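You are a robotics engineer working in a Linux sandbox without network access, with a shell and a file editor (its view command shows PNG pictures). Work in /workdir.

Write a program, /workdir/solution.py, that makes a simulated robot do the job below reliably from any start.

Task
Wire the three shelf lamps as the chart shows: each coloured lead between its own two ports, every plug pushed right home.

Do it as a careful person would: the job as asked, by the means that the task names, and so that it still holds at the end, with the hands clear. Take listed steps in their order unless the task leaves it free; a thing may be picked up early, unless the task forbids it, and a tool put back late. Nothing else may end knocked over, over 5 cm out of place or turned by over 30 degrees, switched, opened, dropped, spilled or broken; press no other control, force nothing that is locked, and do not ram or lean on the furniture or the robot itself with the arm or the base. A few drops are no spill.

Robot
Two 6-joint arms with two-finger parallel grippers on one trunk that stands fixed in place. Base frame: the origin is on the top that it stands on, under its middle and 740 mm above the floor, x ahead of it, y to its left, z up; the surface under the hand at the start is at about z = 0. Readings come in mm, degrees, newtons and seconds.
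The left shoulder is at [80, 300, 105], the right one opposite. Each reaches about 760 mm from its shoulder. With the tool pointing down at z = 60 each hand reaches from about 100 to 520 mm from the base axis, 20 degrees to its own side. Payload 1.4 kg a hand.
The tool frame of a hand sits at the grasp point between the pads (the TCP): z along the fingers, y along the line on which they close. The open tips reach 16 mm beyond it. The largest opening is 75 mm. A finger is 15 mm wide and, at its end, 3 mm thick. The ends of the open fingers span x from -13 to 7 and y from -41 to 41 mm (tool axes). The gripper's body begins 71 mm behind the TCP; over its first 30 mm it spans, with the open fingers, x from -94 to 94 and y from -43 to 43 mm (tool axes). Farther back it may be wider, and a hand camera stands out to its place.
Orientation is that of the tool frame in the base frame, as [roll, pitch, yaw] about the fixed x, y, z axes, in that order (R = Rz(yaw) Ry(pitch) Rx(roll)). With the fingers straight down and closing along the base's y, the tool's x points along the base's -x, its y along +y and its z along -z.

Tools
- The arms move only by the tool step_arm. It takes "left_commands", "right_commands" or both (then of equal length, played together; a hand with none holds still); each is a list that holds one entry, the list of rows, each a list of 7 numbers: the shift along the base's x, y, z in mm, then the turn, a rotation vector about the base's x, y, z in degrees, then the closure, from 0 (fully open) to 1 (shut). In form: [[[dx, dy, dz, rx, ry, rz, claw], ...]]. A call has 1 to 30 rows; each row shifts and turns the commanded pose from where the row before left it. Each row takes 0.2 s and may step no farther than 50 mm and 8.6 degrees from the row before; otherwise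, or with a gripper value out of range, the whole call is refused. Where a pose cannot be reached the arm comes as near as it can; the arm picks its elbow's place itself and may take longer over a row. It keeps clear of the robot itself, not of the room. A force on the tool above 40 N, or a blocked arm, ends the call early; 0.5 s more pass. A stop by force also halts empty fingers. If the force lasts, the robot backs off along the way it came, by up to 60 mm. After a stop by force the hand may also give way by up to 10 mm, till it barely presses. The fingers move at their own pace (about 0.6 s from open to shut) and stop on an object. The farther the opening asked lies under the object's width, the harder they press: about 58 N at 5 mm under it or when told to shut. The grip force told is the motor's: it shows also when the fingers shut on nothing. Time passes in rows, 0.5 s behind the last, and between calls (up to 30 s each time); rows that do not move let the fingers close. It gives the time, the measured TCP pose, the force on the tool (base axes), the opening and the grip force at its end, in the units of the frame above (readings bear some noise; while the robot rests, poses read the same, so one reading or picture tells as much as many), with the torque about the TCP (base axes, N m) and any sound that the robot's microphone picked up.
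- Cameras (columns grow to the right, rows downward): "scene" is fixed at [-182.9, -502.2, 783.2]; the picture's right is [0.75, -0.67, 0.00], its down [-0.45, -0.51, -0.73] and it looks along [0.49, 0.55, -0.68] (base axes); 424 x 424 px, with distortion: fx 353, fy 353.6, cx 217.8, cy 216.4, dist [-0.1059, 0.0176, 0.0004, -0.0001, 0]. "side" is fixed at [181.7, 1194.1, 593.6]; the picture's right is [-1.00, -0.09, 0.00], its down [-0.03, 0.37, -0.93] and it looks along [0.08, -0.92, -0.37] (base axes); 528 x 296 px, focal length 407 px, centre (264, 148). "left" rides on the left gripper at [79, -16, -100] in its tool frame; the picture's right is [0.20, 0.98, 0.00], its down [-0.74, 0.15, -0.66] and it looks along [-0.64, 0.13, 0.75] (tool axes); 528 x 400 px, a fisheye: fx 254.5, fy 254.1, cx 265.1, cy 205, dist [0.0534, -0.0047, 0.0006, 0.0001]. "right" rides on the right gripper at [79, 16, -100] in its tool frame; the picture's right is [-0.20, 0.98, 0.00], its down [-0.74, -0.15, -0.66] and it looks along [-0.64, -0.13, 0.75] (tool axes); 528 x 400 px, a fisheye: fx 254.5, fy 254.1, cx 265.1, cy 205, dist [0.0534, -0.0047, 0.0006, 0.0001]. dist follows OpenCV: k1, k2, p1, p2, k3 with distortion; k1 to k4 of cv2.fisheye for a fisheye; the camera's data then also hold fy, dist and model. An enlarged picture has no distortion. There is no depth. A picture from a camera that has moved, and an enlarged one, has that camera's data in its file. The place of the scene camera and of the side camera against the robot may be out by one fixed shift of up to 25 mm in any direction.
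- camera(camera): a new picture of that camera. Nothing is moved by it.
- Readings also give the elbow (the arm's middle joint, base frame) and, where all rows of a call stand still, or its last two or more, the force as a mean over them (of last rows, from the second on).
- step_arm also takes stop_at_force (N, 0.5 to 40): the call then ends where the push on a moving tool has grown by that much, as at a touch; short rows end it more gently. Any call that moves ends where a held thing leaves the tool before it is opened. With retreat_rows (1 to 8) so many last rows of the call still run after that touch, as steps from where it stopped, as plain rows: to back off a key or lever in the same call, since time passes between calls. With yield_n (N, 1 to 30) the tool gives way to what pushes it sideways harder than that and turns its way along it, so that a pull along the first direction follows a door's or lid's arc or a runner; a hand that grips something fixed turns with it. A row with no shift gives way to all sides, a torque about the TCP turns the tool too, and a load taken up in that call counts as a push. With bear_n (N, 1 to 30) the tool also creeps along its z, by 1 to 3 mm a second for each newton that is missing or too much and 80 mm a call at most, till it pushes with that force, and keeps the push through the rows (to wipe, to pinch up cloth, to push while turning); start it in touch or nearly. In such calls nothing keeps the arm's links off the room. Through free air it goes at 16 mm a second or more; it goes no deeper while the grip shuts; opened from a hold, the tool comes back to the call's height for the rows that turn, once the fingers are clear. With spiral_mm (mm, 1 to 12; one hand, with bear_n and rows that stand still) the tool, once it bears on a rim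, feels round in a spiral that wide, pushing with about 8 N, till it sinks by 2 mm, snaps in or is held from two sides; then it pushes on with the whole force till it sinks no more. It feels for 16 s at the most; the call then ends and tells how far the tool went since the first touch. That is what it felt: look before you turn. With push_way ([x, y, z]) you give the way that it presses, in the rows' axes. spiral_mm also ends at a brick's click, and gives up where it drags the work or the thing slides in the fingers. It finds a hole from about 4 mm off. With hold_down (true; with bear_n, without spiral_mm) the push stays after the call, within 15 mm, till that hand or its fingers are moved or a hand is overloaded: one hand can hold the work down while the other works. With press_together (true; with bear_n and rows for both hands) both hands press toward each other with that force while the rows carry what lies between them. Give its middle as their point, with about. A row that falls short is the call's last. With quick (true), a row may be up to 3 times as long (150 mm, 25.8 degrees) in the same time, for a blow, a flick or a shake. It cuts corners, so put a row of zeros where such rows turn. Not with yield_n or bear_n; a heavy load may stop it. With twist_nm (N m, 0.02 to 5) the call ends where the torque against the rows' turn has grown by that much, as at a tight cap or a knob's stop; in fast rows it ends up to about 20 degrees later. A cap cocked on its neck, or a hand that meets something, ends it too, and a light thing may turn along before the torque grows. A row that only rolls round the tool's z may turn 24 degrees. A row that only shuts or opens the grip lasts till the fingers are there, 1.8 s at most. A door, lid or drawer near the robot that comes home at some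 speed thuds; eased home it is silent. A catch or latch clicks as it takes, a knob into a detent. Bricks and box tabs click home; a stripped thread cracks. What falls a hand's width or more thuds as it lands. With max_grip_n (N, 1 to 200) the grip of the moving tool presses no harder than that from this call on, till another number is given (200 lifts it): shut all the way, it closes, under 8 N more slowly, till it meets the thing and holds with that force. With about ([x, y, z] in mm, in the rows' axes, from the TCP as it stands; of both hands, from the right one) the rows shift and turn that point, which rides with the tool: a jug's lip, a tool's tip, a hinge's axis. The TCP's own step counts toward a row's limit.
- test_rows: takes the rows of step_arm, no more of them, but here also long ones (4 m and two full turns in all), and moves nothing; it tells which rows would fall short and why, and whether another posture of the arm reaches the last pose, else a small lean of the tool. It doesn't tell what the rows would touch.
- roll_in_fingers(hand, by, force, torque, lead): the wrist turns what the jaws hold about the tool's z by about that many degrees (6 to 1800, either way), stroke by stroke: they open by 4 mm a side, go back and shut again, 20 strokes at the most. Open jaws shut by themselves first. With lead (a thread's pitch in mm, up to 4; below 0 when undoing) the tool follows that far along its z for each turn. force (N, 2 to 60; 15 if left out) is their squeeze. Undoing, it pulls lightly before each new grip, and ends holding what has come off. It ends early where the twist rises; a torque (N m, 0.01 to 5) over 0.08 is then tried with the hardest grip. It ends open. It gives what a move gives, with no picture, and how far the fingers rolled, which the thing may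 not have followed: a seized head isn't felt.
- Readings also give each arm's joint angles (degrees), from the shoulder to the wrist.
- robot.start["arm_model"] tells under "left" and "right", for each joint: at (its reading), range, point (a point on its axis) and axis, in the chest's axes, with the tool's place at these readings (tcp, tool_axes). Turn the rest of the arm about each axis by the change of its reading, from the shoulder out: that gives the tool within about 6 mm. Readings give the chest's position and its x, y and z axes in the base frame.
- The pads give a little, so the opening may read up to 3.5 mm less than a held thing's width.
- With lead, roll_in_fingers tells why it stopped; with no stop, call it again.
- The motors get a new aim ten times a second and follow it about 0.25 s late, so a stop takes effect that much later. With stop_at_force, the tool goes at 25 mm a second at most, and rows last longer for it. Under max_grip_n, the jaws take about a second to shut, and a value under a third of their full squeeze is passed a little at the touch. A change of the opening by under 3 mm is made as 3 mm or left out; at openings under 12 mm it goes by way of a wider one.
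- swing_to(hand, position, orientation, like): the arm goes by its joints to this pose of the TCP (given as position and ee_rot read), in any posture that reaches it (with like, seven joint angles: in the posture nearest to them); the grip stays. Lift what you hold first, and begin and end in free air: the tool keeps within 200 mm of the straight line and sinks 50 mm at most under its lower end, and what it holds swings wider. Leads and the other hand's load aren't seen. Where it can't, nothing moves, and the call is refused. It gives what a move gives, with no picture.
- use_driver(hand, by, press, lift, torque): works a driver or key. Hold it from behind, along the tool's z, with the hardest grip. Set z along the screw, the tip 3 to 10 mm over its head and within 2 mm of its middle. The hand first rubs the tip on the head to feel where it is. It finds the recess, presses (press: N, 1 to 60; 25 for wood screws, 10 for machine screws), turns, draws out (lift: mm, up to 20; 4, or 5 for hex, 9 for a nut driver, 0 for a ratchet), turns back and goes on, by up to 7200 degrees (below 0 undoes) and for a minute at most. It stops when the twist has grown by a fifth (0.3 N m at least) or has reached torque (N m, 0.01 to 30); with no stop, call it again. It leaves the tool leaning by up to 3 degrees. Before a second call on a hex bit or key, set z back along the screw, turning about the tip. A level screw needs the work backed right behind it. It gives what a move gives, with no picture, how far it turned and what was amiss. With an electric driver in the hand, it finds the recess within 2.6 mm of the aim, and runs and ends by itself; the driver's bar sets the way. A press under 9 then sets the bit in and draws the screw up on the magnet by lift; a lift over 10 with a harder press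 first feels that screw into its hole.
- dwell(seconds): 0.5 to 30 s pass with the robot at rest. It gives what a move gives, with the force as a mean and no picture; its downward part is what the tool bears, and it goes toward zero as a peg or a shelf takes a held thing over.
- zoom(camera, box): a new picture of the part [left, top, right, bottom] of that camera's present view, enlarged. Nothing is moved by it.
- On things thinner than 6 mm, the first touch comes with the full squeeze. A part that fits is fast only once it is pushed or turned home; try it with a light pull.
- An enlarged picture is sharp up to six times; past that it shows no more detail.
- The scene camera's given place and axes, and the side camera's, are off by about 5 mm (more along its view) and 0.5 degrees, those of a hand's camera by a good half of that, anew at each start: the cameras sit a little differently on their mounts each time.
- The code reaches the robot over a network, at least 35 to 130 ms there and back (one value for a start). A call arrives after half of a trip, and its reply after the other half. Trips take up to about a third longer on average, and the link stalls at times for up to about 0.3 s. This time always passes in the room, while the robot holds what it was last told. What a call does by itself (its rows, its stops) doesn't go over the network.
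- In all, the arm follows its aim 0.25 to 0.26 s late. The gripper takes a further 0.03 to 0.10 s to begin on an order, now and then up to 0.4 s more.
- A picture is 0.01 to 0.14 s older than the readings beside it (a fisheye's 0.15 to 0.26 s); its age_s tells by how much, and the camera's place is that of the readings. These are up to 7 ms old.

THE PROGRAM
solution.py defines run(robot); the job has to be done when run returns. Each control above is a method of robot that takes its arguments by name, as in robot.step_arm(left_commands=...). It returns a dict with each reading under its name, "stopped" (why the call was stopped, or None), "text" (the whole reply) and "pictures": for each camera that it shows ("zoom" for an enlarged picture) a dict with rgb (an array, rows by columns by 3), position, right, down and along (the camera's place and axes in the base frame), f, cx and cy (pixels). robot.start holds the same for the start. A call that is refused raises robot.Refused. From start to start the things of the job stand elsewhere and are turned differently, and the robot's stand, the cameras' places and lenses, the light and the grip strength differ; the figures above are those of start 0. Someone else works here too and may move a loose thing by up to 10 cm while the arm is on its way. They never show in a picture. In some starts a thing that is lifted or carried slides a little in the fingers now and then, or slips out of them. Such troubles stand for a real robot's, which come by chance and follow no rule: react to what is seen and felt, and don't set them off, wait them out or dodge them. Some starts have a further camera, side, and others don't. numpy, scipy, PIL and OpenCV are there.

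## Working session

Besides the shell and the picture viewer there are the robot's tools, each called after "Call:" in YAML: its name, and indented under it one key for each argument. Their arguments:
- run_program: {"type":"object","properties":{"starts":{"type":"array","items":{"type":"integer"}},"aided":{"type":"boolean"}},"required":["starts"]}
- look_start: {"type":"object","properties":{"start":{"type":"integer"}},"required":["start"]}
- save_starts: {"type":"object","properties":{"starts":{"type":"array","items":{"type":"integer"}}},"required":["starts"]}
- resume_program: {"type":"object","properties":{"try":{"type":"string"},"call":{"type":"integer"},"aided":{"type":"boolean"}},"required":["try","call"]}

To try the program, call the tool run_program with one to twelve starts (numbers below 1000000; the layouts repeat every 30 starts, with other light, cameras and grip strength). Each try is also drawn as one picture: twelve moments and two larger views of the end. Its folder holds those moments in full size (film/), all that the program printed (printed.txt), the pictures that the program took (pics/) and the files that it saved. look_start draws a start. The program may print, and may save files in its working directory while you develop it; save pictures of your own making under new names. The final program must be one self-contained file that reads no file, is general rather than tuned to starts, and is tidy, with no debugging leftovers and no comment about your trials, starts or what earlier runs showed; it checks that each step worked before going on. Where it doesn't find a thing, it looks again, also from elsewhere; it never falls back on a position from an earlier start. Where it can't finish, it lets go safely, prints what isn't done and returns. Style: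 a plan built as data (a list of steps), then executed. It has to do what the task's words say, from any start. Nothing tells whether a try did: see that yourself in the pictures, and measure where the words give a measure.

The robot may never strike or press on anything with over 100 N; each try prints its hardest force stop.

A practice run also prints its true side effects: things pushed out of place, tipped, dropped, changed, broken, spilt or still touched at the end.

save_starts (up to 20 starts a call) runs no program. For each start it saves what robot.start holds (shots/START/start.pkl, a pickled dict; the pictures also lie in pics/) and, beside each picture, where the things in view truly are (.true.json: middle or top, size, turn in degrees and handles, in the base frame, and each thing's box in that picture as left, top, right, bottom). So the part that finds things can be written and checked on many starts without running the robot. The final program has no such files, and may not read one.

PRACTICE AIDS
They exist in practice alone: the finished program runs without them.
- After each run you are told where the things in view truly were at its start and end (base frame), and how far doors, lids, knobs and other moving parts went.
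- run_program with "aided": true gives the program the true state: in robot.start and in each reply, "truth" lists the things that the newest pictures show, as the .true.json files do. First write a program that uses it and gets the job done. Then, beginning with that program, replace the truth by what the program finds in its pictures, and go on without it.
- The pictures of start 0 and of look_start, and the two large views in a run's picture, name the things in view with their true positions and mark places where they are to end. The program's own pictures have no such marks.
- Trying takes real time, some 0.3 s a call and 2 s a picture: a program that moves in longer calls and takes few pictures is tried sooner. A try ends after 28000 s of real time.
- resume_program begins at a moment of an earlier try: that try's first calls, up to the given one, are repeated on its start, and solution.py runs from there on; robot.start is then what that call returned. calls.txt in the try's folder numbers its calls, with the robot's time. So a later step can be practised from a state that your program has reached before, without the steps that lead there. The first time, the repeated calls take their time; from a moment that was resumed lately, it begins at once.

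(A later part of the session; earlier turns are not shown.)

Call:
run_program:
  starts: [309310,246461,41157,41614,941228,33239,874853,559094,168850,683169,740718,893491]

```text
start 309310: the program ran to its end; ended at 792 s after 430 calls; force stops 0; side effects: none; picture: runs/041_start309310/film.png
truly, at the start (base frame, mm): red lead middle [145.0, -10.0, 4.0]; red barrel plug middle [242.0, 64.0, 7.0], turned -74.0 degrees; red barrel plug middle [267.0, -22.0, 7.0], turned -77.0 degrees; blue lead middle [207.0, 190.0, 3.0]; blue barrel plug middle [274.0, 293.0, 7.0], turned -55.0 degrees; blue barrel plug middle [326.0, 219.0, 7.0], turned -55.0 degrees; yellow lead middle [265.0, -367.0, 3.0]; yellow barrel plug middle [387.0, -358.0, 7.0], turned -107.0 degrees; yellow barrel plug middle [360.0, -444.0, 7.0], turned -107.0 degrees; black lead middle [194.0, -188.0, 3.0]; black barrel plug middle [297.0, -122.0, 7.0], turned -79.0 degrees; black barrel plug middle [315.0, -210.0, 7.0], turned -79.0 degrees; orange lead middle [241.0, -15.0, 3.0]; orange barrel plug middle [359.0, 16.0, 7.0], turned -96.0 degrees; orange barrel plug middle [349.0, -73.0, 7.0], turned -96.0 degrees; wiring chart middle [650.0, 3.0, 178.0], turned -89.0 degrees
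truly, at the end (base frame, mm): red lead middle [314.0, 261.0, 16.0]; red barrel plug middle [427.0, 310.0, 34.0], turned -90.0 degrees; red barrel plug middle [427.0, 217.0, 34.0], turned -90.0 degrees; blue lead middle [321.0, 75.0, 16.0]; blue barrel plug middle [427.0, 173.0, 34.0], turned -90.0 degrees; blue barrel plug middle [427.0, -25.0, 34.0], turned -90.0 degrees; yellow lead middle [320.0, -157.0, 16.0]; yellow barrel plug middle [427.0, -65.0, 34.0], turned -90.0 degrees; yellow barrel plug middle [427.0, -250.0, 34.0], turned -90.0 degrees; black lead middle [321.0, -24.0, 16.0]; black barrel plug middle [427.0, 75.0, 34.0], turned -90.0 degrees; black barrel plug middle [427.0, -105.0, 34.0], turned -91.0 degrees; orange lead middle [345.0, -220.0, 20.0]; orange barrel plug middle [427.0, -145.0, 34.0], turned -91.0 degrees; orange barrel plug middle [427.0, -365.0, 34.0], turned -91.0 degrees
All ten plugs are in their ports and right home.

start 246461: the program ran to its end; ended at 729 s after 398 calls; force stops 0; side effects: none; picture: runs/041_start246461/film.png
truly, at the start (base frame, mm): red lead middle [213.0, 120.0, 3.0]; red barrel plug middle [333.0, 97.0, 6.0], turned -125.0 degrees; red barrel plug middle [285.0, 20.0, 7.0], turned -119.0 degrees; blue lead middle [155.0, 119.0, 5.0]; blue barrel plug middle [253.0, 189.0, 7.0], turned -74.0 degrees; blue barrel plug middle [276.0, 113.0, 7.0], turned -75.0 degrees; yellow lead middle [254.0, -357.0, 3.0]; yellow barrel plug middle [373.0, -386.0, 7.0], turned -125.0 degrees; yellow barrel plug middle [321.0, -459.0, 7.0], turned -125.0 degrees; black lead middle [178.0, -97.0, 3.0]; black barrel plug middle [294.0, -58.0, 7.0], turned -93.0 degrees; black barrel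 plug middle [290.0, -148.0, 7.0], turned -93.0 degrees; orange lead middle [271.0, -12.0, 5.0]; orange barrel plug middle [389.0, 16.0, 7.0], turned -100.0 degrees; orange barrel plug middle [374.0, -72.0, 7.0], turned -100.0 degrees; wiring chart middle [652.0, -34.0, 178.0], turned -91.0 degrees
truly, at the end (base frame, mm): red lead middle [314.0, 212.0, 16.0]; red barrel plug middle [427.0, 260.0, 34.0], turned -90.0 degrees; red barrel plug middle [427.0, 167.0, 34.0], turned -90.0 degrees; blue lead middle [321.0, 23.0, 17.0]; blue barrel plug middle [427.0, 123.0, 34.0], turned -90.0 degrees; blue barrel plug middle [427.0, -75.0, 34.0], turned -90.0 degrees; yellow lead middle [326.0, -228.0, 18.0]; yellow barrel plug middle [427.0, -115.0, 34.0], turned -90.0 degrees; yellow barrel plug middle [427.0, -300.0, 33.0], turned -90.0 degrees; black lead middle [319.0, -64.0, 15.0]; black barrel plug middle [427.0, 25.0, 34.0], turned -90.0 degrees; black barrel plug middle [427.0, -155.0, 34.0], turned -90.0 degrees; orange lead middle [329.0, -288.0, 16.0]; orange barrel plug middle [427.0, -195.0, 34.0], turned -89.0 degrees; orange barrel plug middle [427.0, -415.0, 34.0], turned -91.0 degrees
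All ten plugs are in their ports and right home.

start 41157: the program ran to its end; ended at 682 s after 356 calls; force stops 0; side effects: none; picture: runs/041_start41157/film.png
truly, at the start (base frame, mm): red lead middle [255.0, 200.0, 3.0]; red barrel plug middle [361.0, 261.0, 7.0], turned -82.0 degrees; red barrel plug middle [374.0, 172.0, 7.0], turned -82.0 degrees; blue lead middle [274.0, 373.0, 3.0]; blue barrel plug middle [394.0, 395.0, 7.0], turned -101.0 degrees; blue barrel plug middle [377.0, 307.0, 7.0], turned -101.0 degrees; yellow lead middle [248.0, -294.0, 3.0]; yellow barrel plug middle [370.0, -287.0, 7.0], turned -109.0 degrees; yellow barrel plug middle [341.0, -373.0, 7.0], turned -109.0 degrees; black lead middle [157.0, -98.0, 3.0]; black barrel plug middle [273.0, -60.0, 7.0], turned -93.0 degrees; black barrel plug middle [268.0, -150.0, 7.0], turned -93.0 degrees; orange lead middle [264.0, 59.0, 3.0]; orange barrel plug middle [387.0, 56.0, 7.0], turned -113.0 degrees; orange barrel plug middle [351.0, -27.0, 7.0], turned -113.0 degrees; wiring chart middle [638.0, -26.0, 178.0], turned -86.0 degrees
truly, at the end (base frame, mm): red lead middle [314.0, 311.0, 15.0]; red barrel plug middle [427.0, 360.0, 33.0], turned -91.0 degrees; red barrel plug middle [427.0, 267.0, 33.0], turned -90.0 degrees; blue lead middle [321.0, 123.0, 16.0]; blue barrel plug middle [427.0, 223.0, 34.0], turned -90.0 degrees; blue barrel plug middle [427.0, 25.0, 34.0], turned -90.0 degrees; yellow lead middle [323.0, -121.0, 19.0]; yellow barrel plug middle [427.0, -15.0, 34.0], turned -90.0 degrees; yellow barrel plug middle [427.0, -200.0, 34.0], turned -90.0 degrees; black lead middle [319.0, 37.0, 16.0]; black barrel plug middle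 [427.0, 125.0, 34.0], turned -90.0 degrees; black barrel plug middle [427.0, -55.0, 34.0], turned -90.0 degrees; orange lead middle [331.0, -185.0, 18.0]; orange barrel plug middle [427.0, -95.0, 34.0], turned -90.0 degrees
All ten plugs are in their ports and right home.

start 41614: the program ran to its end; ended at 1088 s after 567 calls; force stops 0; side effects: none; picture: runs/041_start41614/film.png
truly, at the start (base frame, mm): red lead middle [188.0, 192.0, 4.0]; red barrel plug middle [311.0, 194.0, 7.0], turned -111.0 degrees; red barrel plug middle [278.0, 110.0, 7.0], turned -111.0 degrees; blue lead middle [233.0, 412.0, 3.0]; blue barrel plug middle [356.0, 410.0, 7.0], turned -113.0 degrees; blue barrel plug middle [321.0, 327.0, 7.0], turned -113.0 degrees; yellow lead middle [227.0, -285.0, 3.0]; yellow barrel plug middle [345.0, -255.0, 7.0], turned -97.0 degrees; yellow barrel plug middle [334.0, -344.0, 7.0], turned -97.0 degrees; black lead middle [240.0, -150.0, 3.0]; black barrel plug middle [339.0, -78.0, 7.0], turned -75.0 degrees; black barrel plug middle [362.0, -165.0, 7.0], turned -75.0 degrees; orange lead middle [267.0, 88.0, 3.0]; orange barrel plug middle [390.0, 87.0, 7.0], turned -112.0 degrees; orange barrel plug middle [356.0, 4.0, 7.0], turned -112.0 degrees; wiring chart middle [637.0, -66.0, 178.0], turned -91.0 degrees
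truly, at the end (base frame, mm): red lead middle [315.0, 311.0, 16.0]; red barrel plug middle [427.0, 360.0, 34.0], turned -90.0 degrees; red barrel plug middle [427.0, 267.0, 34.0], turned -90.0 degrees; blue lead middle [321.0, 124.0, 16.0]; blue barrel plug middle [427.0, 223.0, 34.0], turned -90.0 degrees; blue barrel plug middle [427.0, 25.0, 34.0], turned -90.0 degrees; yellow lead middle [323.0, -122.0, 18.0]; yellow barrel plug middle [427.0, -15.0, 34.0], turned -90.0 degrees; yellow barrel plug middle [427.0, -200.0, 34.0], turned -89.0 degrees; black lead middle [324.0, 51.0, 27.0]; black barrel plug middle [427.0, 125.0, 34.0], turned -89.0 degrees; black barrel plug middle [427.0, -55.0, 34.0], turned -91.0 degrees; orange lead middle [331.0, -185.0, 18.0]; orange barrel plug middle [427.0, -95.0, 34.0], turned -90.0 degrees; orange barrel plug middle [426.0, -315.0, 34.0], turned -91.0 degrees; wiring chart middle [637.0, -66.0, 178.0], turned -91.0 degrees
Could not put the black plug into splitter 2: the black plug did not go into splitter 2.
Could not put the black plug into splitter 2: the black plug did not go into splitter 2.
Could not put the black plug into splitter 2: the black plug did not go into splitter 2.
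All ten plugs are in their ports and right home.

start 941228: the program ran to its end; ended at 900 s after 492 calls; force stops 0; side effects: none; picture: runs/041_start941228/film.png
truly, at the start (base frame, mm): red lead middle [275.0, 44.0, 3.0]; red barrel plug middle [388.0, 91.0, 7.0], turned -89.0 degrees; red barrel plug middle [390.0, 1.0, 7.0], turned -89.0 degrees; blue lead middle [185.0, 159.0, 3.0]; blue barrel plug middle [264.0, 253.0, 7.0], turned -62.0 degrees; blue barrel plug middle [306.0, 173.0, 7.0], turned -62.0 degrees; yellow lead middle [197.0, -348.0, 3.0]; yellow barrel plug middle [318.0, -333.0, 7.0], turned -111.0 degrees; yellow barrel plug middle [294.0, -420.0, 7.0], turned -103.0 degrees; black lead middle [189.0, -240.0, 3.0]; black barrel plug middle [275.0, -163.0, 7.0], turned -70.0 degrees; black barrel plug middle [315.0, -233.0, 7.0], turned -68.0 degrees; orange lead middle [278.0, -139.0, 3.0]; orange barrel plug middle [356.0, -128.0, 7.0], turned -69.0 degrees; orange barrel plug middle [388.0, -212.0, 7.0], turned -69.0 degrees; wiring chart middle [647.0, -55.0, 178.0], turned -93.0 degrees
truly, at the end (base frame, mm): red lead middle [314.0, 214.0, 17.0]; red barrel plug middle [427.0, 260.0, 34.0], turned -90.0 degrees; red barrel plug middle [427.0, 167.0, 34.0], turned -90.0 degrees; blue lead middle [322.0, 22.0, 15.0]; blue barrel plug middle [427.0, 123.0, 34.0], turned -90.0 degrees; blue barrel plug middle [427.0, -75.0, 34.0], turned -90.0 degrees; yellow lead middle [320.0, -206.0, 19.0]; yellow barrel plug middle [427.0, -115.0, 34.0], turned -90.0 degrees; yellow barrel plug middle [427.0, -300.0, 34.0], turned -91.0 degrees; black lead middle [353.0, -102.0, 23.0]; black barrel plug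 middle [427.0, -155.0, 34.0], turned -90.0 degrees; black barrel plug middle [427.0, 25.0, 34.0], turned -89.0 degrees; orange lead middle [350.0, -263.0, 23.0]; orange barrel plug middle [426.0, -195.0, 34.0], turned -90.0 degrees; orange barrel plug middle [426.0, -414.0, 34.0], turned -94.0 degrees
All ten plugs are in their ports and right home.

start 33239: the program ran to its end; ended at 874 s after 467 calls; force stops 0; side effects: none; picture: runs/041_start33239/film.png
truly, at the start (base frame, mm): red lead middle [216.0, 225.0, 3.0]; red barrel plug middle [338.0, 232.0, 7.0], turned -108.0 degrees; red barrel plug middle [311.0, 147.0, 7.0], turned -108.0 degrees; blue lead middle [205.0, 399.0, 3.0]; blue barrel plug middle [328.0, 395.0, 7.0], turned -113.0 degrees; blue barrel plug middle [292.0, 313.0, 7.0], turned -113.0 degrees; yellow lead middle [267.0, -377.0, 3.0]; yellow barrel plug middle [354.0, -290.0, 7.0], turned -67.0 degrees; yellow barrel plug middle [390.0, -373.0, 7.0], turned -67.0 degrees; black lead middle [274.0, -159.0, 5.0]; black barrel plug middle [395.0, -135.0, 7.0], turned -96.0 degrees; black barrel plug middle [379.0, -221.0, 7.0], turned -101.0 degrees; orange lead middle [228.0, -58.0, 4.0]; orange barrel plug middle [318.0, 35.0, 7.0], turned -63.0 degrees; orange barrel plug middle [340.0, -47.0, 6.0], turned -59.0 degrees; wiring chart middle [631.0, 47.0, 178.0], turned -89.0 degrees
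truly, at the end (base frame, mm): red lead middle [314.0, 311.0, 16.0]; red barrel plug middle [427.0, 360.0, 34.0], turned -90.0 degrees; red barrel plug middle [427.0, 267.0, 34.0], turned -90.0 degrees; blue lead middle [321.0, 124.0, 16.0]; blue barrel plug middle [427.0, 223.0, 34.0], turned -91.0 degrees; blue barrel plug middle [427.0, 25.0, 34.0], turned -90.0 degrees; yellow lead middle [320.0, -107.0, 16.0]; yellow barrel plug middle [427.0, -15.0, 34.0], turned -89.0 degrees; yellow barrel plug middle [427.0, -200.0, 34.0], turned -90.0 degrees; black lead middle [325.0, 18.0, 15.0]; black barrel plug middle [427.0, 125.0, 34.0], turned -90.0 degrees; black barrel plug middle [427.0, -55.0, 34.0], turned -90.0 degrees; orange lead middle [341.0, -173.0, 13.0]; orange barrel plug middle [427.0, -95.0, 34.0], turned -91.0 degrees; orange barrel plug middle [427.0, -315.0, 33.0], turned -91.0 degrees; wiring chart middle [631.0, 47.0, 178.0], turned -89.0 degrees
Could not put the yellow plug into white lamp: no yellow plug could be taken.
Could not put the yellow plug into white lamp: no yellow plug could be taken.
Could not put the yellow plug into white lamp: the fingers missed the cable.
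Could not put the yellow plug into white lamp: the fingers did not get down to the lead.
All ten plugs are in their ports and right home.

start 874853: the program ran to its end; ended at 634 s after 336 calls; force stops 0; side effects: none; picture: runs/041_start874853/film.png
truly, at the start (base frame, mm): red lead middle [217.0, 132.0, 3.0]; red barrel plug middle [339.0, 110.0, 7.0], turned -122.0 degrees; red barrel plug middle [290.0, 35.0, 7.0], turned -121.0 degrees; blue lead middle [203.0, 256.0, 3.0]; blue barrel plug middle [318.0, 299.0, 7.0], turned -86.0 degrees; blue barrel plug middle [316.0, 222.0, 7.0], turned -86.0 degrees; yellow lead middle [253.0, -274.0, 3.0]; yellow barrel plug middle [375.0, -258.0, 7.0], turned -104.0 degrees; yellow barrel plug middle [353.0, -345.0, 7.0], turned -104.0 degrees; black lead middle [262.0, -135.0, 3.0]; black barrel plug middle [375.0, -87.0, 7.0], turned -89.0 degrees; black barrel plug middle [377.0, -177.0, 7.0], turned -89.0 degrees; orange lead middle [263.0, 5.0, 3.0]; orange barrel plug middle [375.0, 56.0, 7.0], turned -87.0 degrees; orange barrel plug middle [379.0, -34.0, 7.0], turned -87.0 degrees; wiring chart middle [637.0, 90.0, 178.0], turned -90.0 degrees
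truly, at the end (base frame, mm): red lead middle [328.0, 277.0, 18.0]; red barrel plug middle [427.0, 360.0, 34.0], turned -90.0 degrees; red barrel plug middle [427.0, 267.0, 34.0], turned -90.0 degrees; blue lead middle [322.0, 128.0, 17.0]; blue barrel plug middle [427.0, 223.0, 33.0], turned -90.0 degrees; blue barrel plug middle [426.0, 25.0, 35.0], turned -90.0 degrees; yellow lead middle [326.0, -128.0, 18.0]; yellow barrel plug middle [427.0, -15.0, 34.0], turned -90.0 degrees; yellow barrel plug middle [427.0, -200.0, 34.0], turned -91.0 degrees; black lead middle [319.0, 33.0, 15.0]; black barrel plug middle [427.0, 125.0, 34.0], turned -90.0 degrees; black barrel plug middle [427.0, -55.0, 34.0], turned -90.0 degrees; orange lead middle [329.0, -188.0, 15.0]; orange barrel plug middle [427.0, -95.0, 34.0], turned -90.0 degrees; orange barrel plug middle [426.0, -315.0, 33.0], turned -91.0 degrees; wiring chart middle [637.0, 90.0, 178.0], turned -90.0 degrees
All ten plugs are in their ports and right home.

start 559094: the program ran to its end; ended at 1169 s after 602 calls; force stops 0; side effects: none; picture: runs/041_start559094/film.png
truly, at the start (base frame, mm): red lead middle [171.0, -20.0, 6.0]; red barrel plug middle [253.0, 76.0, 6.0], turned -56.0 degrees; red barrel plug middle [286.0, -3.0, 7.0], turned -61.0 degrees; blue lead middle [260.0, 141.0, 3.0]; blue barrel plug middle [371.0, 193.0, 7.0], turned -86.0 degrees; blue barrel plug middle [377.0, 103.0, 7.0], turned -86.0 degrees; yellow lead middle [224.0, -375.0, 3.0]; yellow barrel plug middle [346.0, -365.0, 7.0], turned -107.0 degrees; yellow barrel plug middle [320.0, -451.0, 7.0], turned -107.0 degrees; black lead middle [204.0, -88.0, 4.0]; black barrel plug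 middle [326.0, -79.0, 6.0], turned -108.0 degrees; black barrel plug middle [301.0, -165.0, 7.0], turned -107.0 degrees; orange lead middle [277.0, -86.0, 3.0]; orange barrel plug middle [397.0, -59.0, 7.0], turned -97.0 degrees; orange barrel plug middle [384.0, -148.0, 7.0], turned -99.0 degrees; wiring chart middle [651.0, -87.0, 178.0], turned -91.0 degrees
truly, at the end (base frame, mm): red lead middle [325.0, 181.0, 15.0]; red barrel plug middle [427.0, 260.0, 34.0], turned -90.0 degrees; red barrel plug middle [427.0, 167.0, 34.0], turned -90.0 degrees; blue lead middle [323.0, 31.0, 17.0]; blue barrel plug middle [427.0, 123.0, 34.0], turned -90.0 degrees; blue barrel plug middle [427.0, -75.0, 34.0], turned -91.0 degrees; yellow lead middle [326.0, -230.0, 18.0]; yellow barrel plug middle [427.0, -115.0, 34.0], turned -90.0 degrees; yellow barrel plug middle [427.0, -300.0, 34.0], turned -90.0 degrees; black lead middle [346.0, -63.0, 25.0]; black barrel plug middle [427.0, 25.0, 34.0], turned -89.0 degrees; black barrel plug middle [427.0, -155.0, 34.0], turned -94.0 degrees; orange lead middle [329.0, -288.0, 15.0]; orange barrel plug middle [427.0, -195.0, 34.0], turned -90.0 degrees; orange barrel plug middle [427.0, -415.0, 34.0], turned -91.0 degrees; wiring chart middle [651.0, -87.0, 178.0], turned -91.0 degrees
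Could not put the black plug into brass lamp: something holds the hand back from brass lamp.
Could not put the black plug into brass lamp: the black plug did not go into brass lamp.
Could not put the black plug into splitter 2: something holds the hand back from splitter 2.
All ten plugs are in their ports and right home.

start 168850: the program ran to its end; ended at 893 s after 480 calls; force stops 0; side effects: none; picture: runs/041_start168850/film.png
truly, at the start (base frame, mm): red lead middle [145.0, -10.0, 4.0]; red barrel plug middle [242.0, 64.0, 7.0], turned -74.0 degrees; red barrel plug middle [267.0, -22.0, 7.0], turned -77.0 degrees; blue lead middle [207.0, 190.0, 3.0]; blue barrel plug middle [274.0, 293.0, 7.0], turned -55.0 degrees; blue barrel plug middle [326.0, 219.0, 7.0], turned -55.0 degrees; yellow lead middle [265.0, -367.0, 3.0]; yellow barrel plug middle [387.0, -358.0, 7.0], turned -107.0 degrees; yellow barrel plug middle [360.0, -444.0, 7.0], turned -107.0 degrees; black lead middle [194.0, -188.0, 3.0]; black barrel plug middle [297.0, -122.0, 7.0], turned -79.0 degrees; black barrel plug middle [315.0, -210.0, 7.0], turned -79.0 degrees; orange lead middle [241.0, -15.0, 3.0]; orange barrel plug middle [359.0, 16.0, 7.0], turned -96.0 degrees; orange barrel plug middle [349.0, -73.0, 7.0], turned -96.0 degrees; wiring chart middle [650.0, 3.0, 178.0], turned -89.0 degrees
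truly, at the end (base frame, mm): red lead middle [315.0, 255.0, 16.0]; red barrel plug middle [427.0, 310.0, 34.0], turned -90.0 degrees; red barrel plug middle [427.0, 217.0, 34.0], turned -90.0 degrees; blue lead middle [322.0, 74.0, 14.0]; blue barrel plug middle [427.0, 173.0, 34.0], turned -90.0 degrees; blue barrel plug middle [427.0, -25.0, 34.0], turned -91.0 degrees; yellow lead middle [320.0, -156.0, 17.0]; yellow barrel plug middle [427.0, -65.0, 34.0], turned -90.0 degrees; yellow barrel plug middle [427.0, -250.0, 34.0], turned -90.0 degrees; black lead middle [355.0, -50.0, 22.0]; black barrel plug middle [427.0, -105.0, 34.0], turned -91.0 degrees; black barrel plug middle [427.0, 75.0, 34.0], turned -89.0 degrees; orange lead middle [344.0, -220.0, 18.0]; orange barrel plug middle [427.0, -145.0, 34.0], turned -91.0 degrees; orange barrel plug middle [427.0, -365.0, 34.0], turned -91.0 degrees
Could not put the black plug into brass lamp: the black plug did not go into brass lamp.
All ten plugs are in their ports and right home.

start 683169: the program ran to its end; ended at 1030 s after 561 calls; force stops 0; side effects: none; picture: runs/041_start683169/film.png
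truly, at the start (base frame, mm): red lead middle [165.0, -2.0, 4.0]; red barrel plug middle [280.0, 40.0, 7.0], turned -91.0 degrees; red barrel plug middle [278.0, -50.0, 7.0], turned -93.0 degrees; blue lead middle [259.0, 104.0, 3.0]; blue barrel plug middle [354.0, 181.0, 7.0], turned -73.0 degrees; blue barrel plug middle [381.0, 95.0, 7.0], turned -73.0 degrees; yellow lead middle [201.0, -392.0, 3.0]; yellow barrel plug middle [323.0, -378.0, 7.0], turned -105.0 degrees; yellow barrel plug middle [300.0, -465.0, 7.0], turned -105.0 degrees; black lead middle [235.0, -97.0, 4.0]; black barrel plug middle [361.0, -81.0, 6.0], turned -109.0 degrees; black barrel plug middle [331.0, -166.0, 7.0], turned -110.0 degrees; orange lead middle [258.0, -80.0, 3.0]; orange barrel plug middle [372.0, -35.0, 7.0], turned -90.0 degrees; orange barrel plug middle [372.0, -125.0, 7.0], turned -90.0 degrees; wiring chart middle [645.0, -14.0, 178.0], turned -93.0 degrees
truly, at the end (base frame, mm): red lead middle [315.0, 209.0, 16.0]; red barrel plug middle [427.0, 260.0, 34.0], turned -90.0 degrees; red barrel plug middle [427.0, 167.0, 34.0], turned -90.0 degrees; blue lead middle [322.0, 27.0, 15.0]; blue barrel plug middle [427.0, 123.0, 34.0], turned -90.0 degrees; blue barrel plug middle [427.0, -75.0, 34.0], turned -90.0 degrees; yellow lead middle [319.0, -207.0, 25.0]; yellow barrel plug middle [427.0, -115.0, 34.0], turned -90.0 degrees; yellow barrel plug middle [427.0, -300.0, 34.0], turned -90.0 degrees; black lead middle [323.0, -78.0, 26.0]; black barrel plug middle [427.0, -155.0, 34.0], turned 89.0 degrees; black barrel plug middle [427.0, 25.0, 34.0], turned -90.0 degrees; orange lead middle [327.0, -294.0, 13.0]; orange barrel plug middle [427.0, -195.0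, 33.0], turned -92.0 degrees; orange barrel plug middle [427.0, -415.0, 34.0], turned -91.0 degrees
Could not put the red plug into power out: another cable runs between the fingers and the red plug.
Could not put the yellow plug into splitter 1: another cable runs between the fingers and the yellow plug.
All ten plugs are in their ports and right home.

start 740718: the program ran to its end; ended at 846 s after 446 calls; force stops 0; side effects: none; picture: runs/041_start740718/film.png
truly, at the start (base frame, mm): red lead middle [194.0, 99.0, 3.0]; red barrel plug middle [319.0, 120.0, 7.0], turned -102.0 degrees; red barrel plug middle [291.0, 26.0, 7.0], turned -103.0 degrees; blue lead middle [199.0, 386.0, 3.0]; blue barrel plug middle [321.0, 390.0, 7.0], turned -109.0 degrees; blue barrel plug middle [291.0, 305.0, 7.0], turned -109.0 degrees; yellow lead middle [231.0, -231.0, 3.0]; yellow barrel plug middle [317.0, -142.0, 7.0], turned -69.0 degrees; yellow barrel plug middle [352.0, -226.0, 7.0], turned -66.0 degrees; black lead middle [186.0, -134.0, 4.0]; black barrel plug middle [302.0, -92.0, 7.0], turned -92.0 degrees; black barrel plug middle [298.0, -196.0, 6.0], turned -97.0 degrees; orange lead middle [279.0, 90.0, 3.0]; orange barrel plug middle [391.0, 140.0, 7.0], turned -87.0 degrees; orange barrel plug middle [395.0, 51.0, 7.0], turned -88.0 degrees; wiring chart middle [632.0, -71.0, 178.0], turned -90.0 degrees
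truly, at the end (base frame, mm): red lead middle [402.0, 287.0, 26.0]; red barrel plug middle [427.0, 267.0, 34.0], turned -90.0 degrees; red barrel plug middle [427.0, 360.0, 34.0], turned -90.0 degrees; blue lead middle [321.0, 125.0, 17.0]; blue barrel plug middle [427.0, 223.0, 34.0], turned -90.0 degrees; blue barrel plug middle [426.0, 25.0, 34.0], turned -90.0 degrees; yellow lead middle [327.0, -131.0, 18.0]; yellow barrel plug middle [427.0, -15.0, 34.0], turned -89.0 degrees; yellow barrel plug middle [427.0, -200.0, 34.0], turned -91.0 degrees; black lead middle [319.0, 35.0, 17.0]; black barrel plug middle [427.0, 125.0, 34.0], turned -90.0 degrees; black barrel plug middle [427.0, -56.0, 34.0], turned -88.0 degrees; orange lead middle [330.0, -186.0, 19.0]; orange barrel plug middle [427.0, -95.0, 34.0], turned -90.0 degrees; orange barrel plug middle [427.0, -315.0, 34.0], turned -91.0 degrees; wiring chart middle [632.0, -71.0, 178.0], turned -90.0 degrees
Could not put the black plug into splitter 2: the black plug did not go into splitter 2.
All ten plugs are in their ports and right home.

start 893491: the program ran to its end; ended at 892 s after 485 calls; force stops 0; side effects: none; picture: runs/041_start893491/film.png
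truly, at the start (base frame, mm): red lead middle [243.0, 54.0, 3.0]; red barrel plug middle [342.0, 126.0, 7.0], turned -75.0 degrees; red barrel plug middle [364.0, 39.0, 7.0], turned -75.0 degrees; blue lead middle [159.0, 139.0, 3.0]; blue barrel plug middle [234.0, 236.0, 7.0], turned -59.0 degrees; blue barrel plug middle [280.0, 159.0, 7.0], turned -59.0 degrees; yellow lead middle [270.0, -404.0, 3.0]; yellow barrel plug middle [382.0, -354.0, 7.0], turned -88.0 degrees; yellow barrel plug middle [386.0, -444.0, 7.0], turned -88.0 degrees; black lead middle [234.0, -129.0, 4.0]; black barrel plug middle [351.0, -92.0, 6.0], turned -94.0 degrees; black barrel plug middle [345.0, -182.0, 6.0], turned -94.0 degrees; orange lead middle [222.0, -61.0, 3.0]; orange barrel plug middle [344.0, -45.0, 7.0], turned -104.0 degrees; orange barrel plug middle [322.0, -132.0, 7.0], turned -104.0 degrees; wiring chart middle [643.0, -82.0, 178.0], turned -86.0 degrees
truly, at the end (base frame, mm): red lead middle [315.0, 212.0, 17.0]; red barrel plug middle [427.0, 260.0, 34.0], turned -90.0 degrees; red barrel plug middle [427.0, 167.0, 34.0], turned -90.0 degrees; blue lead middle [321.0, 23.0, 17.0]; blue barrel plug middle [427.0, 123.0, 34.0], turned -90.0 degrees; blue barrel plug middle [427.0, -75.0, 34.0], turned -90.0 degrees; yellow lead middle [320.0, -207.0, 17.0]; yellow barrel plug middle [427.0, -115.0, 34.0], turned -90.0 degrees; yellow barrel plug middle [427.0, -300.0, 34.0], turned -90.0 degrees; black lead middle [360.0, -105.0, 28.0]; black barrel plug middle [427.0, 25.0, 34.0], turned 91.0 degrees; black barrel plug middle [427.0, -155.0, 34.0], turned 88.0 degrees; orange lead middle [336.0, -278.0, 19.0]; orange barrel plug middle [427.0, -195.0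, 34.0], turned -91.0 degrees; orange barrel plug middle [427.0, -415.0, 34.0], turned -91.0 degrees; wiring chart middle [643.0, -82.0, 178.0], turned -86.0 degrees
Could not put the black plug into brass lamp: the black plug did not go into brass lamp.
All ten plugs are in their ports and right home.
```

```bash
cd /workdir; for r in 034 035 036 037 038 039 040 041; do echo "== $r: $(ls -d runs/${r}_* | wc -l) starts"; cat runs/${r}_*/printed.txt | grep -o 'the [a-z]* plug did not go\|something holds' | sort | uniq -c; done; cat dev/cs.py | head -40
```

```text
== 034: 1 starts
== 035: 12 starts
== 036: 12 starts
      2 something holds
      1 the black plug did not go
      1 the blue plug did not go
== 037: 0 starts
== 038: 1 starts
      1 something holds
== 039: 12 starts
      1 something holds
      1 the black plug did not go
      1 the yellow plug did not go
== 040: 12 starts
      2 something holds
      2 the black plug did not go
      1 the blue plug did not go
      4 the yellow plug did not go
== 041: 12 starts
      2 something holds
      7 the black plug did not go
import glob, cv2, numpy as np, sys, json
run, a, b, kind, cols, size = sys.argv[1], int(sys.argv[2]), int(sys.argv[3]), sys.argv[4], int(sys.argv[5]), int(sys.argv[6])
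fs=[f for f in glob.glob(f'runs/{run}/pics/*.png') if any(k in f.split('/')[-1] for k in kind.split(','))]
num=lambda f:int(f.split('/')[-1].split('_')[0])
fs=sorted([f for f in fs if a<=num(f)<=b],key=num)
ims=[]
for f in fs:
    im=cv2.imread(f); im=cv2.resize(im,(size,size if 'zoom' in kind else size*400//528),interpolation=cv2.INTER_AREA); im=(255*(im/255)**.7).astype(np.uint8)
    cv2.putText(im,str(num(f)),(3,14),0,.5,(255,255,255),1); ims.append(im)
while len(ims)%cols: ims.append(0*ims[0])
cv2.imwrite('dev/v.png',np.vstack([np.hstack(ims[i:i+cols]) for i in range(0,len(ims),cols)]))
print(len(fs))ls: cannot access 'runs/037_*': No such file or directory
cat: 'runs/037_*/printed.txt': No such file or directory
```

View /workdir/runs/041_start41157/film.png

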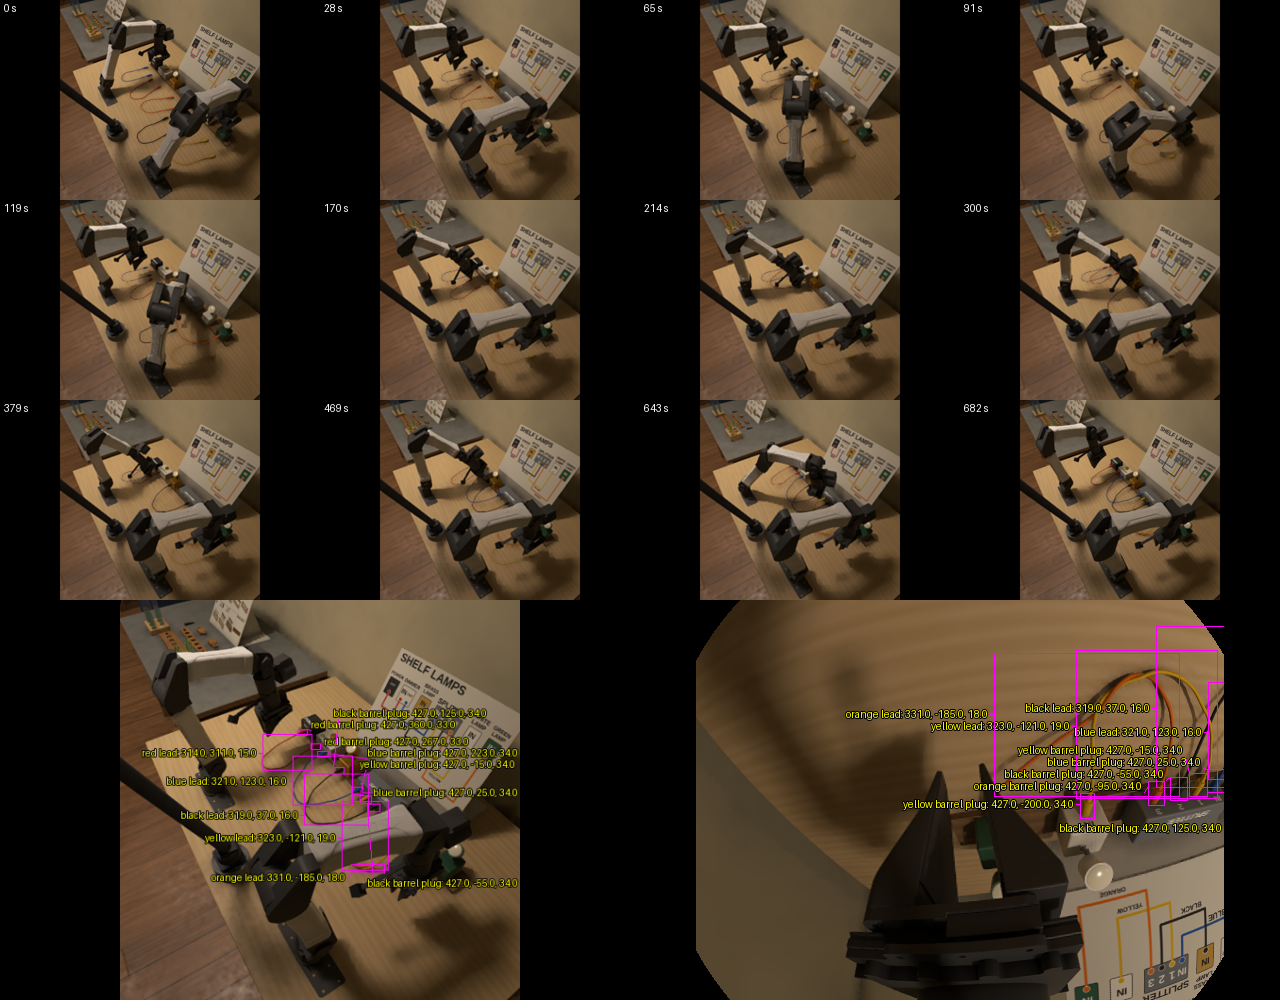

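```bash
cd /workdir; head -c 600 runs/041_start41614/calls.txt; echo; awk '{print substr($0,1,60)}' runs/041_start41614/calls.txt | grep -n zoom | awk -F: '{printf "%s ",$2}' | tr -s ' ' | head -c 5000; cat dev/dbg.py | head -80; grep -n '#dbg' src/*.py | cut -c1-220
```

```text
1 0.1 s camera
2 7.0 s step_arm
3 7.0 s camera
4 9.6 s step_arm
5 9.6 s camera
6 12.6 s step_arm
7 12.6 s camera
8 15.7 s step_arm
9 15.7 s camera
10 20.4 s step_arm
11 20.5 s camera
12 21.6 s camera
13 27.6 s step_arm
14 29.8 s step_arm
15 29.9 s camera
16 32.6 s step_arm
17 32.7 s camera
18 35.6 s step_arm
19 35.7 s camera
20 38.6 s step_arm
21 38.7 s camera
22 42.9 s step_arm
23 43.0 s camera
24 44.0 s test_rows
25 47.6 s step_arm
26 47.7 s zoom
27 48.0 s test_rows
28 51.4 s step_arm
29 53.7 s step_arm
30 53.7 s camera
31 55.1 s zoom
32 55.5 s zoom
33 55.8 s test_rows
34 55.9 s test_rows
35
26 47.7 s zoom 31 55.1 s zoom 32 55.5 s zoom 38 59.4 s zoom 43 68.8 s zoom 46 72.0 s zoom 50 79.7 s zoom 59 98.1 s zoom 63 103.1 s zoom 67 109.5 s zoom 71 113.9 s zoom 75 120.0 s zoom 84 137.8 s zoom 90 152.2 s zoom 95 161.5 s zoom 98 164.8 s zoom 102 172.9 s zoom 114 199.2 s zoom 117 203.7 s zoom 121 209.8 s zoom 125 219.6 s zoom 128 222.9 s zoom 132 228.8 s zoom 143 253.9 s zoom 156 285.9 s zoom 171 322.3 s zoom 176 332.4 s zoom 181 342.0 s zoom 184 345.4 s zoom 189 354.6 s zoom 200 377.7 s zoom 203 380.8 s zoom 209 395.4 s zoom 213 401.6 s zoom 216 404.8 s zoom 221 412.7 s zoom 233 437.6 s zoom 236 441.5 s zoom 240 447.9 s zoom 243 452.9 s zoom 247 459.2 s zoom 258 486.6 s zoom 266 505.4 s zoom 281 540.2 s zoom 288 550.7 s zoom 292 556.9 s zoom 295 560.1 s zoom 300 569.6 s zoom 311 592.6 s zoom 312 592.9 s zoom 317 599.0 s zoom 322 610.0 s zoom 328 622.7 s zoom 332 627.5 s zoom 337 635.6 s zoom 350 663.0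 s zoom 351 663.6 s zoom 358 673.8 s zoom 362 680.2 s zoom 365 683.5 s zoom 370 692.2 s zoom 381 714.6 s zoom 387 729.5 s zoom 392 739.1 s zoom 395 742.6 s zoom 400 752.0 s zoom 410 773.2 s zoom 423 800.2 s zoom 441 844.7 s zoom 442 845.1 s zoom 447 852.8 s zoom 450 856.7 s zoom 456 869.1 s zoom 460 875.8 s zoom 465 884.5 s zoom 474 903.9 s zoom 484 929.1 s zoom 500 965.1 s zoom 506 978.3 s zoom 511 987.7 s zoom 514 993.2 s zoom 519 1001.2 s zoom 531 1028.9 s zoom 535 1040.2 s zoom 538 1043.1 s zoom 539 1043.4 s zoom 542 1046.1 s zoom 543 1046.5 s zoom 547 1056.0 s zoom 550 1058.9 s zoom 553 1062.2 s zoom 556 1065.5 s zoom 559 1068.6 s zoom 562 1071.7 s zoom 566 1083.2 s zoom 

import pickle, time as _time
np.set_printoptions(precision=1, suppress=True, linewidth=200)
_S = dict(n=0, t=0, calls=0, truth=None, log=open('log.txt', 'w'))
def note(*a):
    print(f"{_S['t']:5.0f} c{_S['calls']}", *a, file=_S['log'], flush=True)
def keep(view, kind, arm, **more):
    _S['n'] += 1; name = f"{_S['n']:03d}{kind}"
    print(f"{_S['t']:5.0f} c{_S['calls']}", '    pic', name, file=_S['log'], flush=True)
    pickle.dump(dict(rgb=view.rgb.astype(np.uint8), f=view.focal[0], fy=view.focal[1], cx=view.centre[0] + .5, cy=view.centre[1] + .5,
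                     model='fisheye' if view.fisheye is not None else None, dist=view.fisheye, frame=view.frame, hidden=view.hidden > .5,
                     mount=arm.mount, side=arm.side, gap=arm.opening, held=arm.held, joints=arm.joints, truth=_S['truth'], **more), open(name + '.pkl', 'wb'))
def trace(arm, L):
    _S['t'] = L['time']
    extra = [l for l in L['text'].split('\n') if not l.startswith(('right_', 'chest', 'left_', 'time', 'stops so far')) and 'joints allow' not in l]
    F = L[arm.side + '_contact_force']
    if extra or np.linalg.norm(F) > 14: note('    ~', arm.side[0], arm.tool()[:3, 3], 'F', F, extra or '')
def true_depth(port):
    t = _S['truth']
    if not t: return ''
    t = t['things'] if isinstance(t, dict) else t
    by = -_S['job'].arms[0].base()[1, 3]
    return [o['centre'][0] for o in t if 'plug' in o['name'] and o['centre'][2] > 25 and abs(o['centre'][1] - by - PORTS[port]) < 18]
_init = Job.__init__
def _job_init(self, robot): _init(self, robot); _S['job'] = self
Job.__init__ = _job_init
class _Spy:
    def __init__(s, r): s.r = r; s.start = r.start; s.Refused = r.Refused
    def __getattr__(s, k):
        def f(**a):
            _S['calls'] += 1; L = getattr(s.r, k)(**a)
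            if L.get('truth'): _S['truth'] = L['truth']
            return L
        return f
_run = run
def run(robot): _run(_Spy(robot))
TIME_LIMIT = 1300
_trace = trace
def trace(arm, L):
    _trace(arm, L)
    if L['time'] > 1450: note('CAP'); raise SystemExit
src/e_arm.py:91:        self.reply = reply  #dbg
src/e_arm.py:189:            trace(self, reply)  #dbg
src/e_arm.py:208:        note("    test", len(path), text[:150])  #dbg
src/h_job.py:28:    note("  pinch", min(costs, key=costs.get), round(least, 1), round(min(costs[p] for p in PINCHES), 1))  #dbg
src/h_job.py:86:            note("  way back", len(way_back(arm, self.seated)))  #dbg
src/h_job.py:115:        note("  down", arm.tool()[:3, 3] - tool[:3, 3])  #dbg
src/h_job.py:155:        note("  fix", fix and twist_of(inverse(view.frame) @ fix.frame), fix and round(fix.share, 2), fix and len(fix.ports))  #dbg
src/h_job.py:159:        keep(view, "w", arm)  #dbg
src/h_job.py:178:            keep(close, "c", arm, colour=colour, table=self.table[arm.side])  #dbg
src/h_job.py:189:        note("  seen", *[f"{p.colour[:3]}{p.frame[:2, 3]}{heading_of(p.frame):.0f}/{p.score:.2f}" for p in view.plugs])  #dbg
src/h_job.py:220:            note(arm.side, "board", fix and fix.frame[:3, 3], fix and round(fix.share, 2))  #dbg
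src/h_job.py:231:            note(arm.side, "mount", twist_of(inverse(camera_mount(arm.side)) @ fits[-1][0]), fits[-1][1])  #dbg
src/h_job.py:250:        note(arm.side, "errors", arm.errors)  #dbg
src/h_job.py:258:                keep(view, "z", arm)  #dbg
src/h_job.py:260:                note("  chart", [(" ".join(c[:3] for c in k), n) for k, n in readings.most_common(2)])  #dbg
src/h_job.py:313:        keep(close, "t", self.active, plug=frame, guess=plug.frame, colour=plug.colour, cables=cables, tied=self.tied(), table=self.table[self.active.side])  #dbg
src/h_job.py:314:        note("  top", frame[:2, 3], round(heading_of(frame)), round(score, 2), cables[0].sum(), cables[1].sum())  #dbg
src/h_job.py:372:            keep(view, "g", arm, plug=closer, guess=frame, colour=colour)  #dbg
src/h_job.py:373:            note("  between", twist_of(inverse(frame) @ closer), round(share, 2))  #dbg
src/h_job.py:387:        note("  shut", arm.opening)  #dbg
src/h_job.py:397:            keep(arm.zoom(middle_of(frame), 90), "b", arm)  #dbg
src/h_job.py:405:        keep(view, "v", arm, plug=seen, guess=frame, colour=plug.colour, table=self.table[arm.side])  #dbg
src/h_job.py:406:        note("  hover", twist_of(inverse(frame) @ seen), round(score, 2))  #dbg
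src/h_job.py:422:                note("  draw out", shift)  #dbg
src/h_job.py:430:            note("  cable on top")  #dbg
src/h_job.py:447:        keep(view, "h", arm, plug=arm.tool() @ arm.held, guess=guess, colour=self.carried, table=self.table[arm.side])  #dbg
src/h_job.py:448:        note("  hold", twist_of(inverse(guess) @ arm.tool() @ arm.held), round(share, 2), slide)  #dbg
src/h_job.py:491:        note("  lay", frame[:2, 3], round(heading_of(frame)), _, len(choices))  #dbg
src/h_job.py:510:                        note("  drag", place[:2], round(heading_of(frame)), shift)  #dbg
src/h_job.py:520:        note("  shut", arm.opening)  #dbg
src/h_job.py:542:            note("  line", miss)  #dbg
src/h_job.py:564:        note("  pressed", (arm.tool() @ arm.held)[:3, 3], "snap" in text, rock, max(forces))  #dbg
src/h_job.py:576:        note("  touch", miss)  #dbg
src/h_job.py:620:            note("  grasp", grasp and (grasp.arm.side, grasp[1:]))  #dbg
src/h_job.py:674:            keep(view, "s", arm, port=port, colour=self.wiring[port], table=self.table[arm.side])  #dbg
src/h_job.py:676:            note("  check", port, aslant, plug and (round(-plug.frame[0, 3], 2), round(carry(plug.frame, -X * BODY)[1] - PORTS[port], 1), round(plug.score, 2)), view.frame[:3, 3] - port_place(port), true
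src/i_plan.py:29:        note("==", step.name)  #dbg
src/i_plan.py:33:            if not isinstance(trouble, Trouble): import traceback; note("EXC", traceback.format_exc())  #dbg
src/i_plan.py:34:            note("!!", trouble)  #dbg
src/i_plan.py:46:            note("plan", *[step.subject for step in steps])  #dbg
```

```bash
cd /workdir; python dev/cs.py 041_start41614 210 520 zoom 8 190
```

```text
49
```

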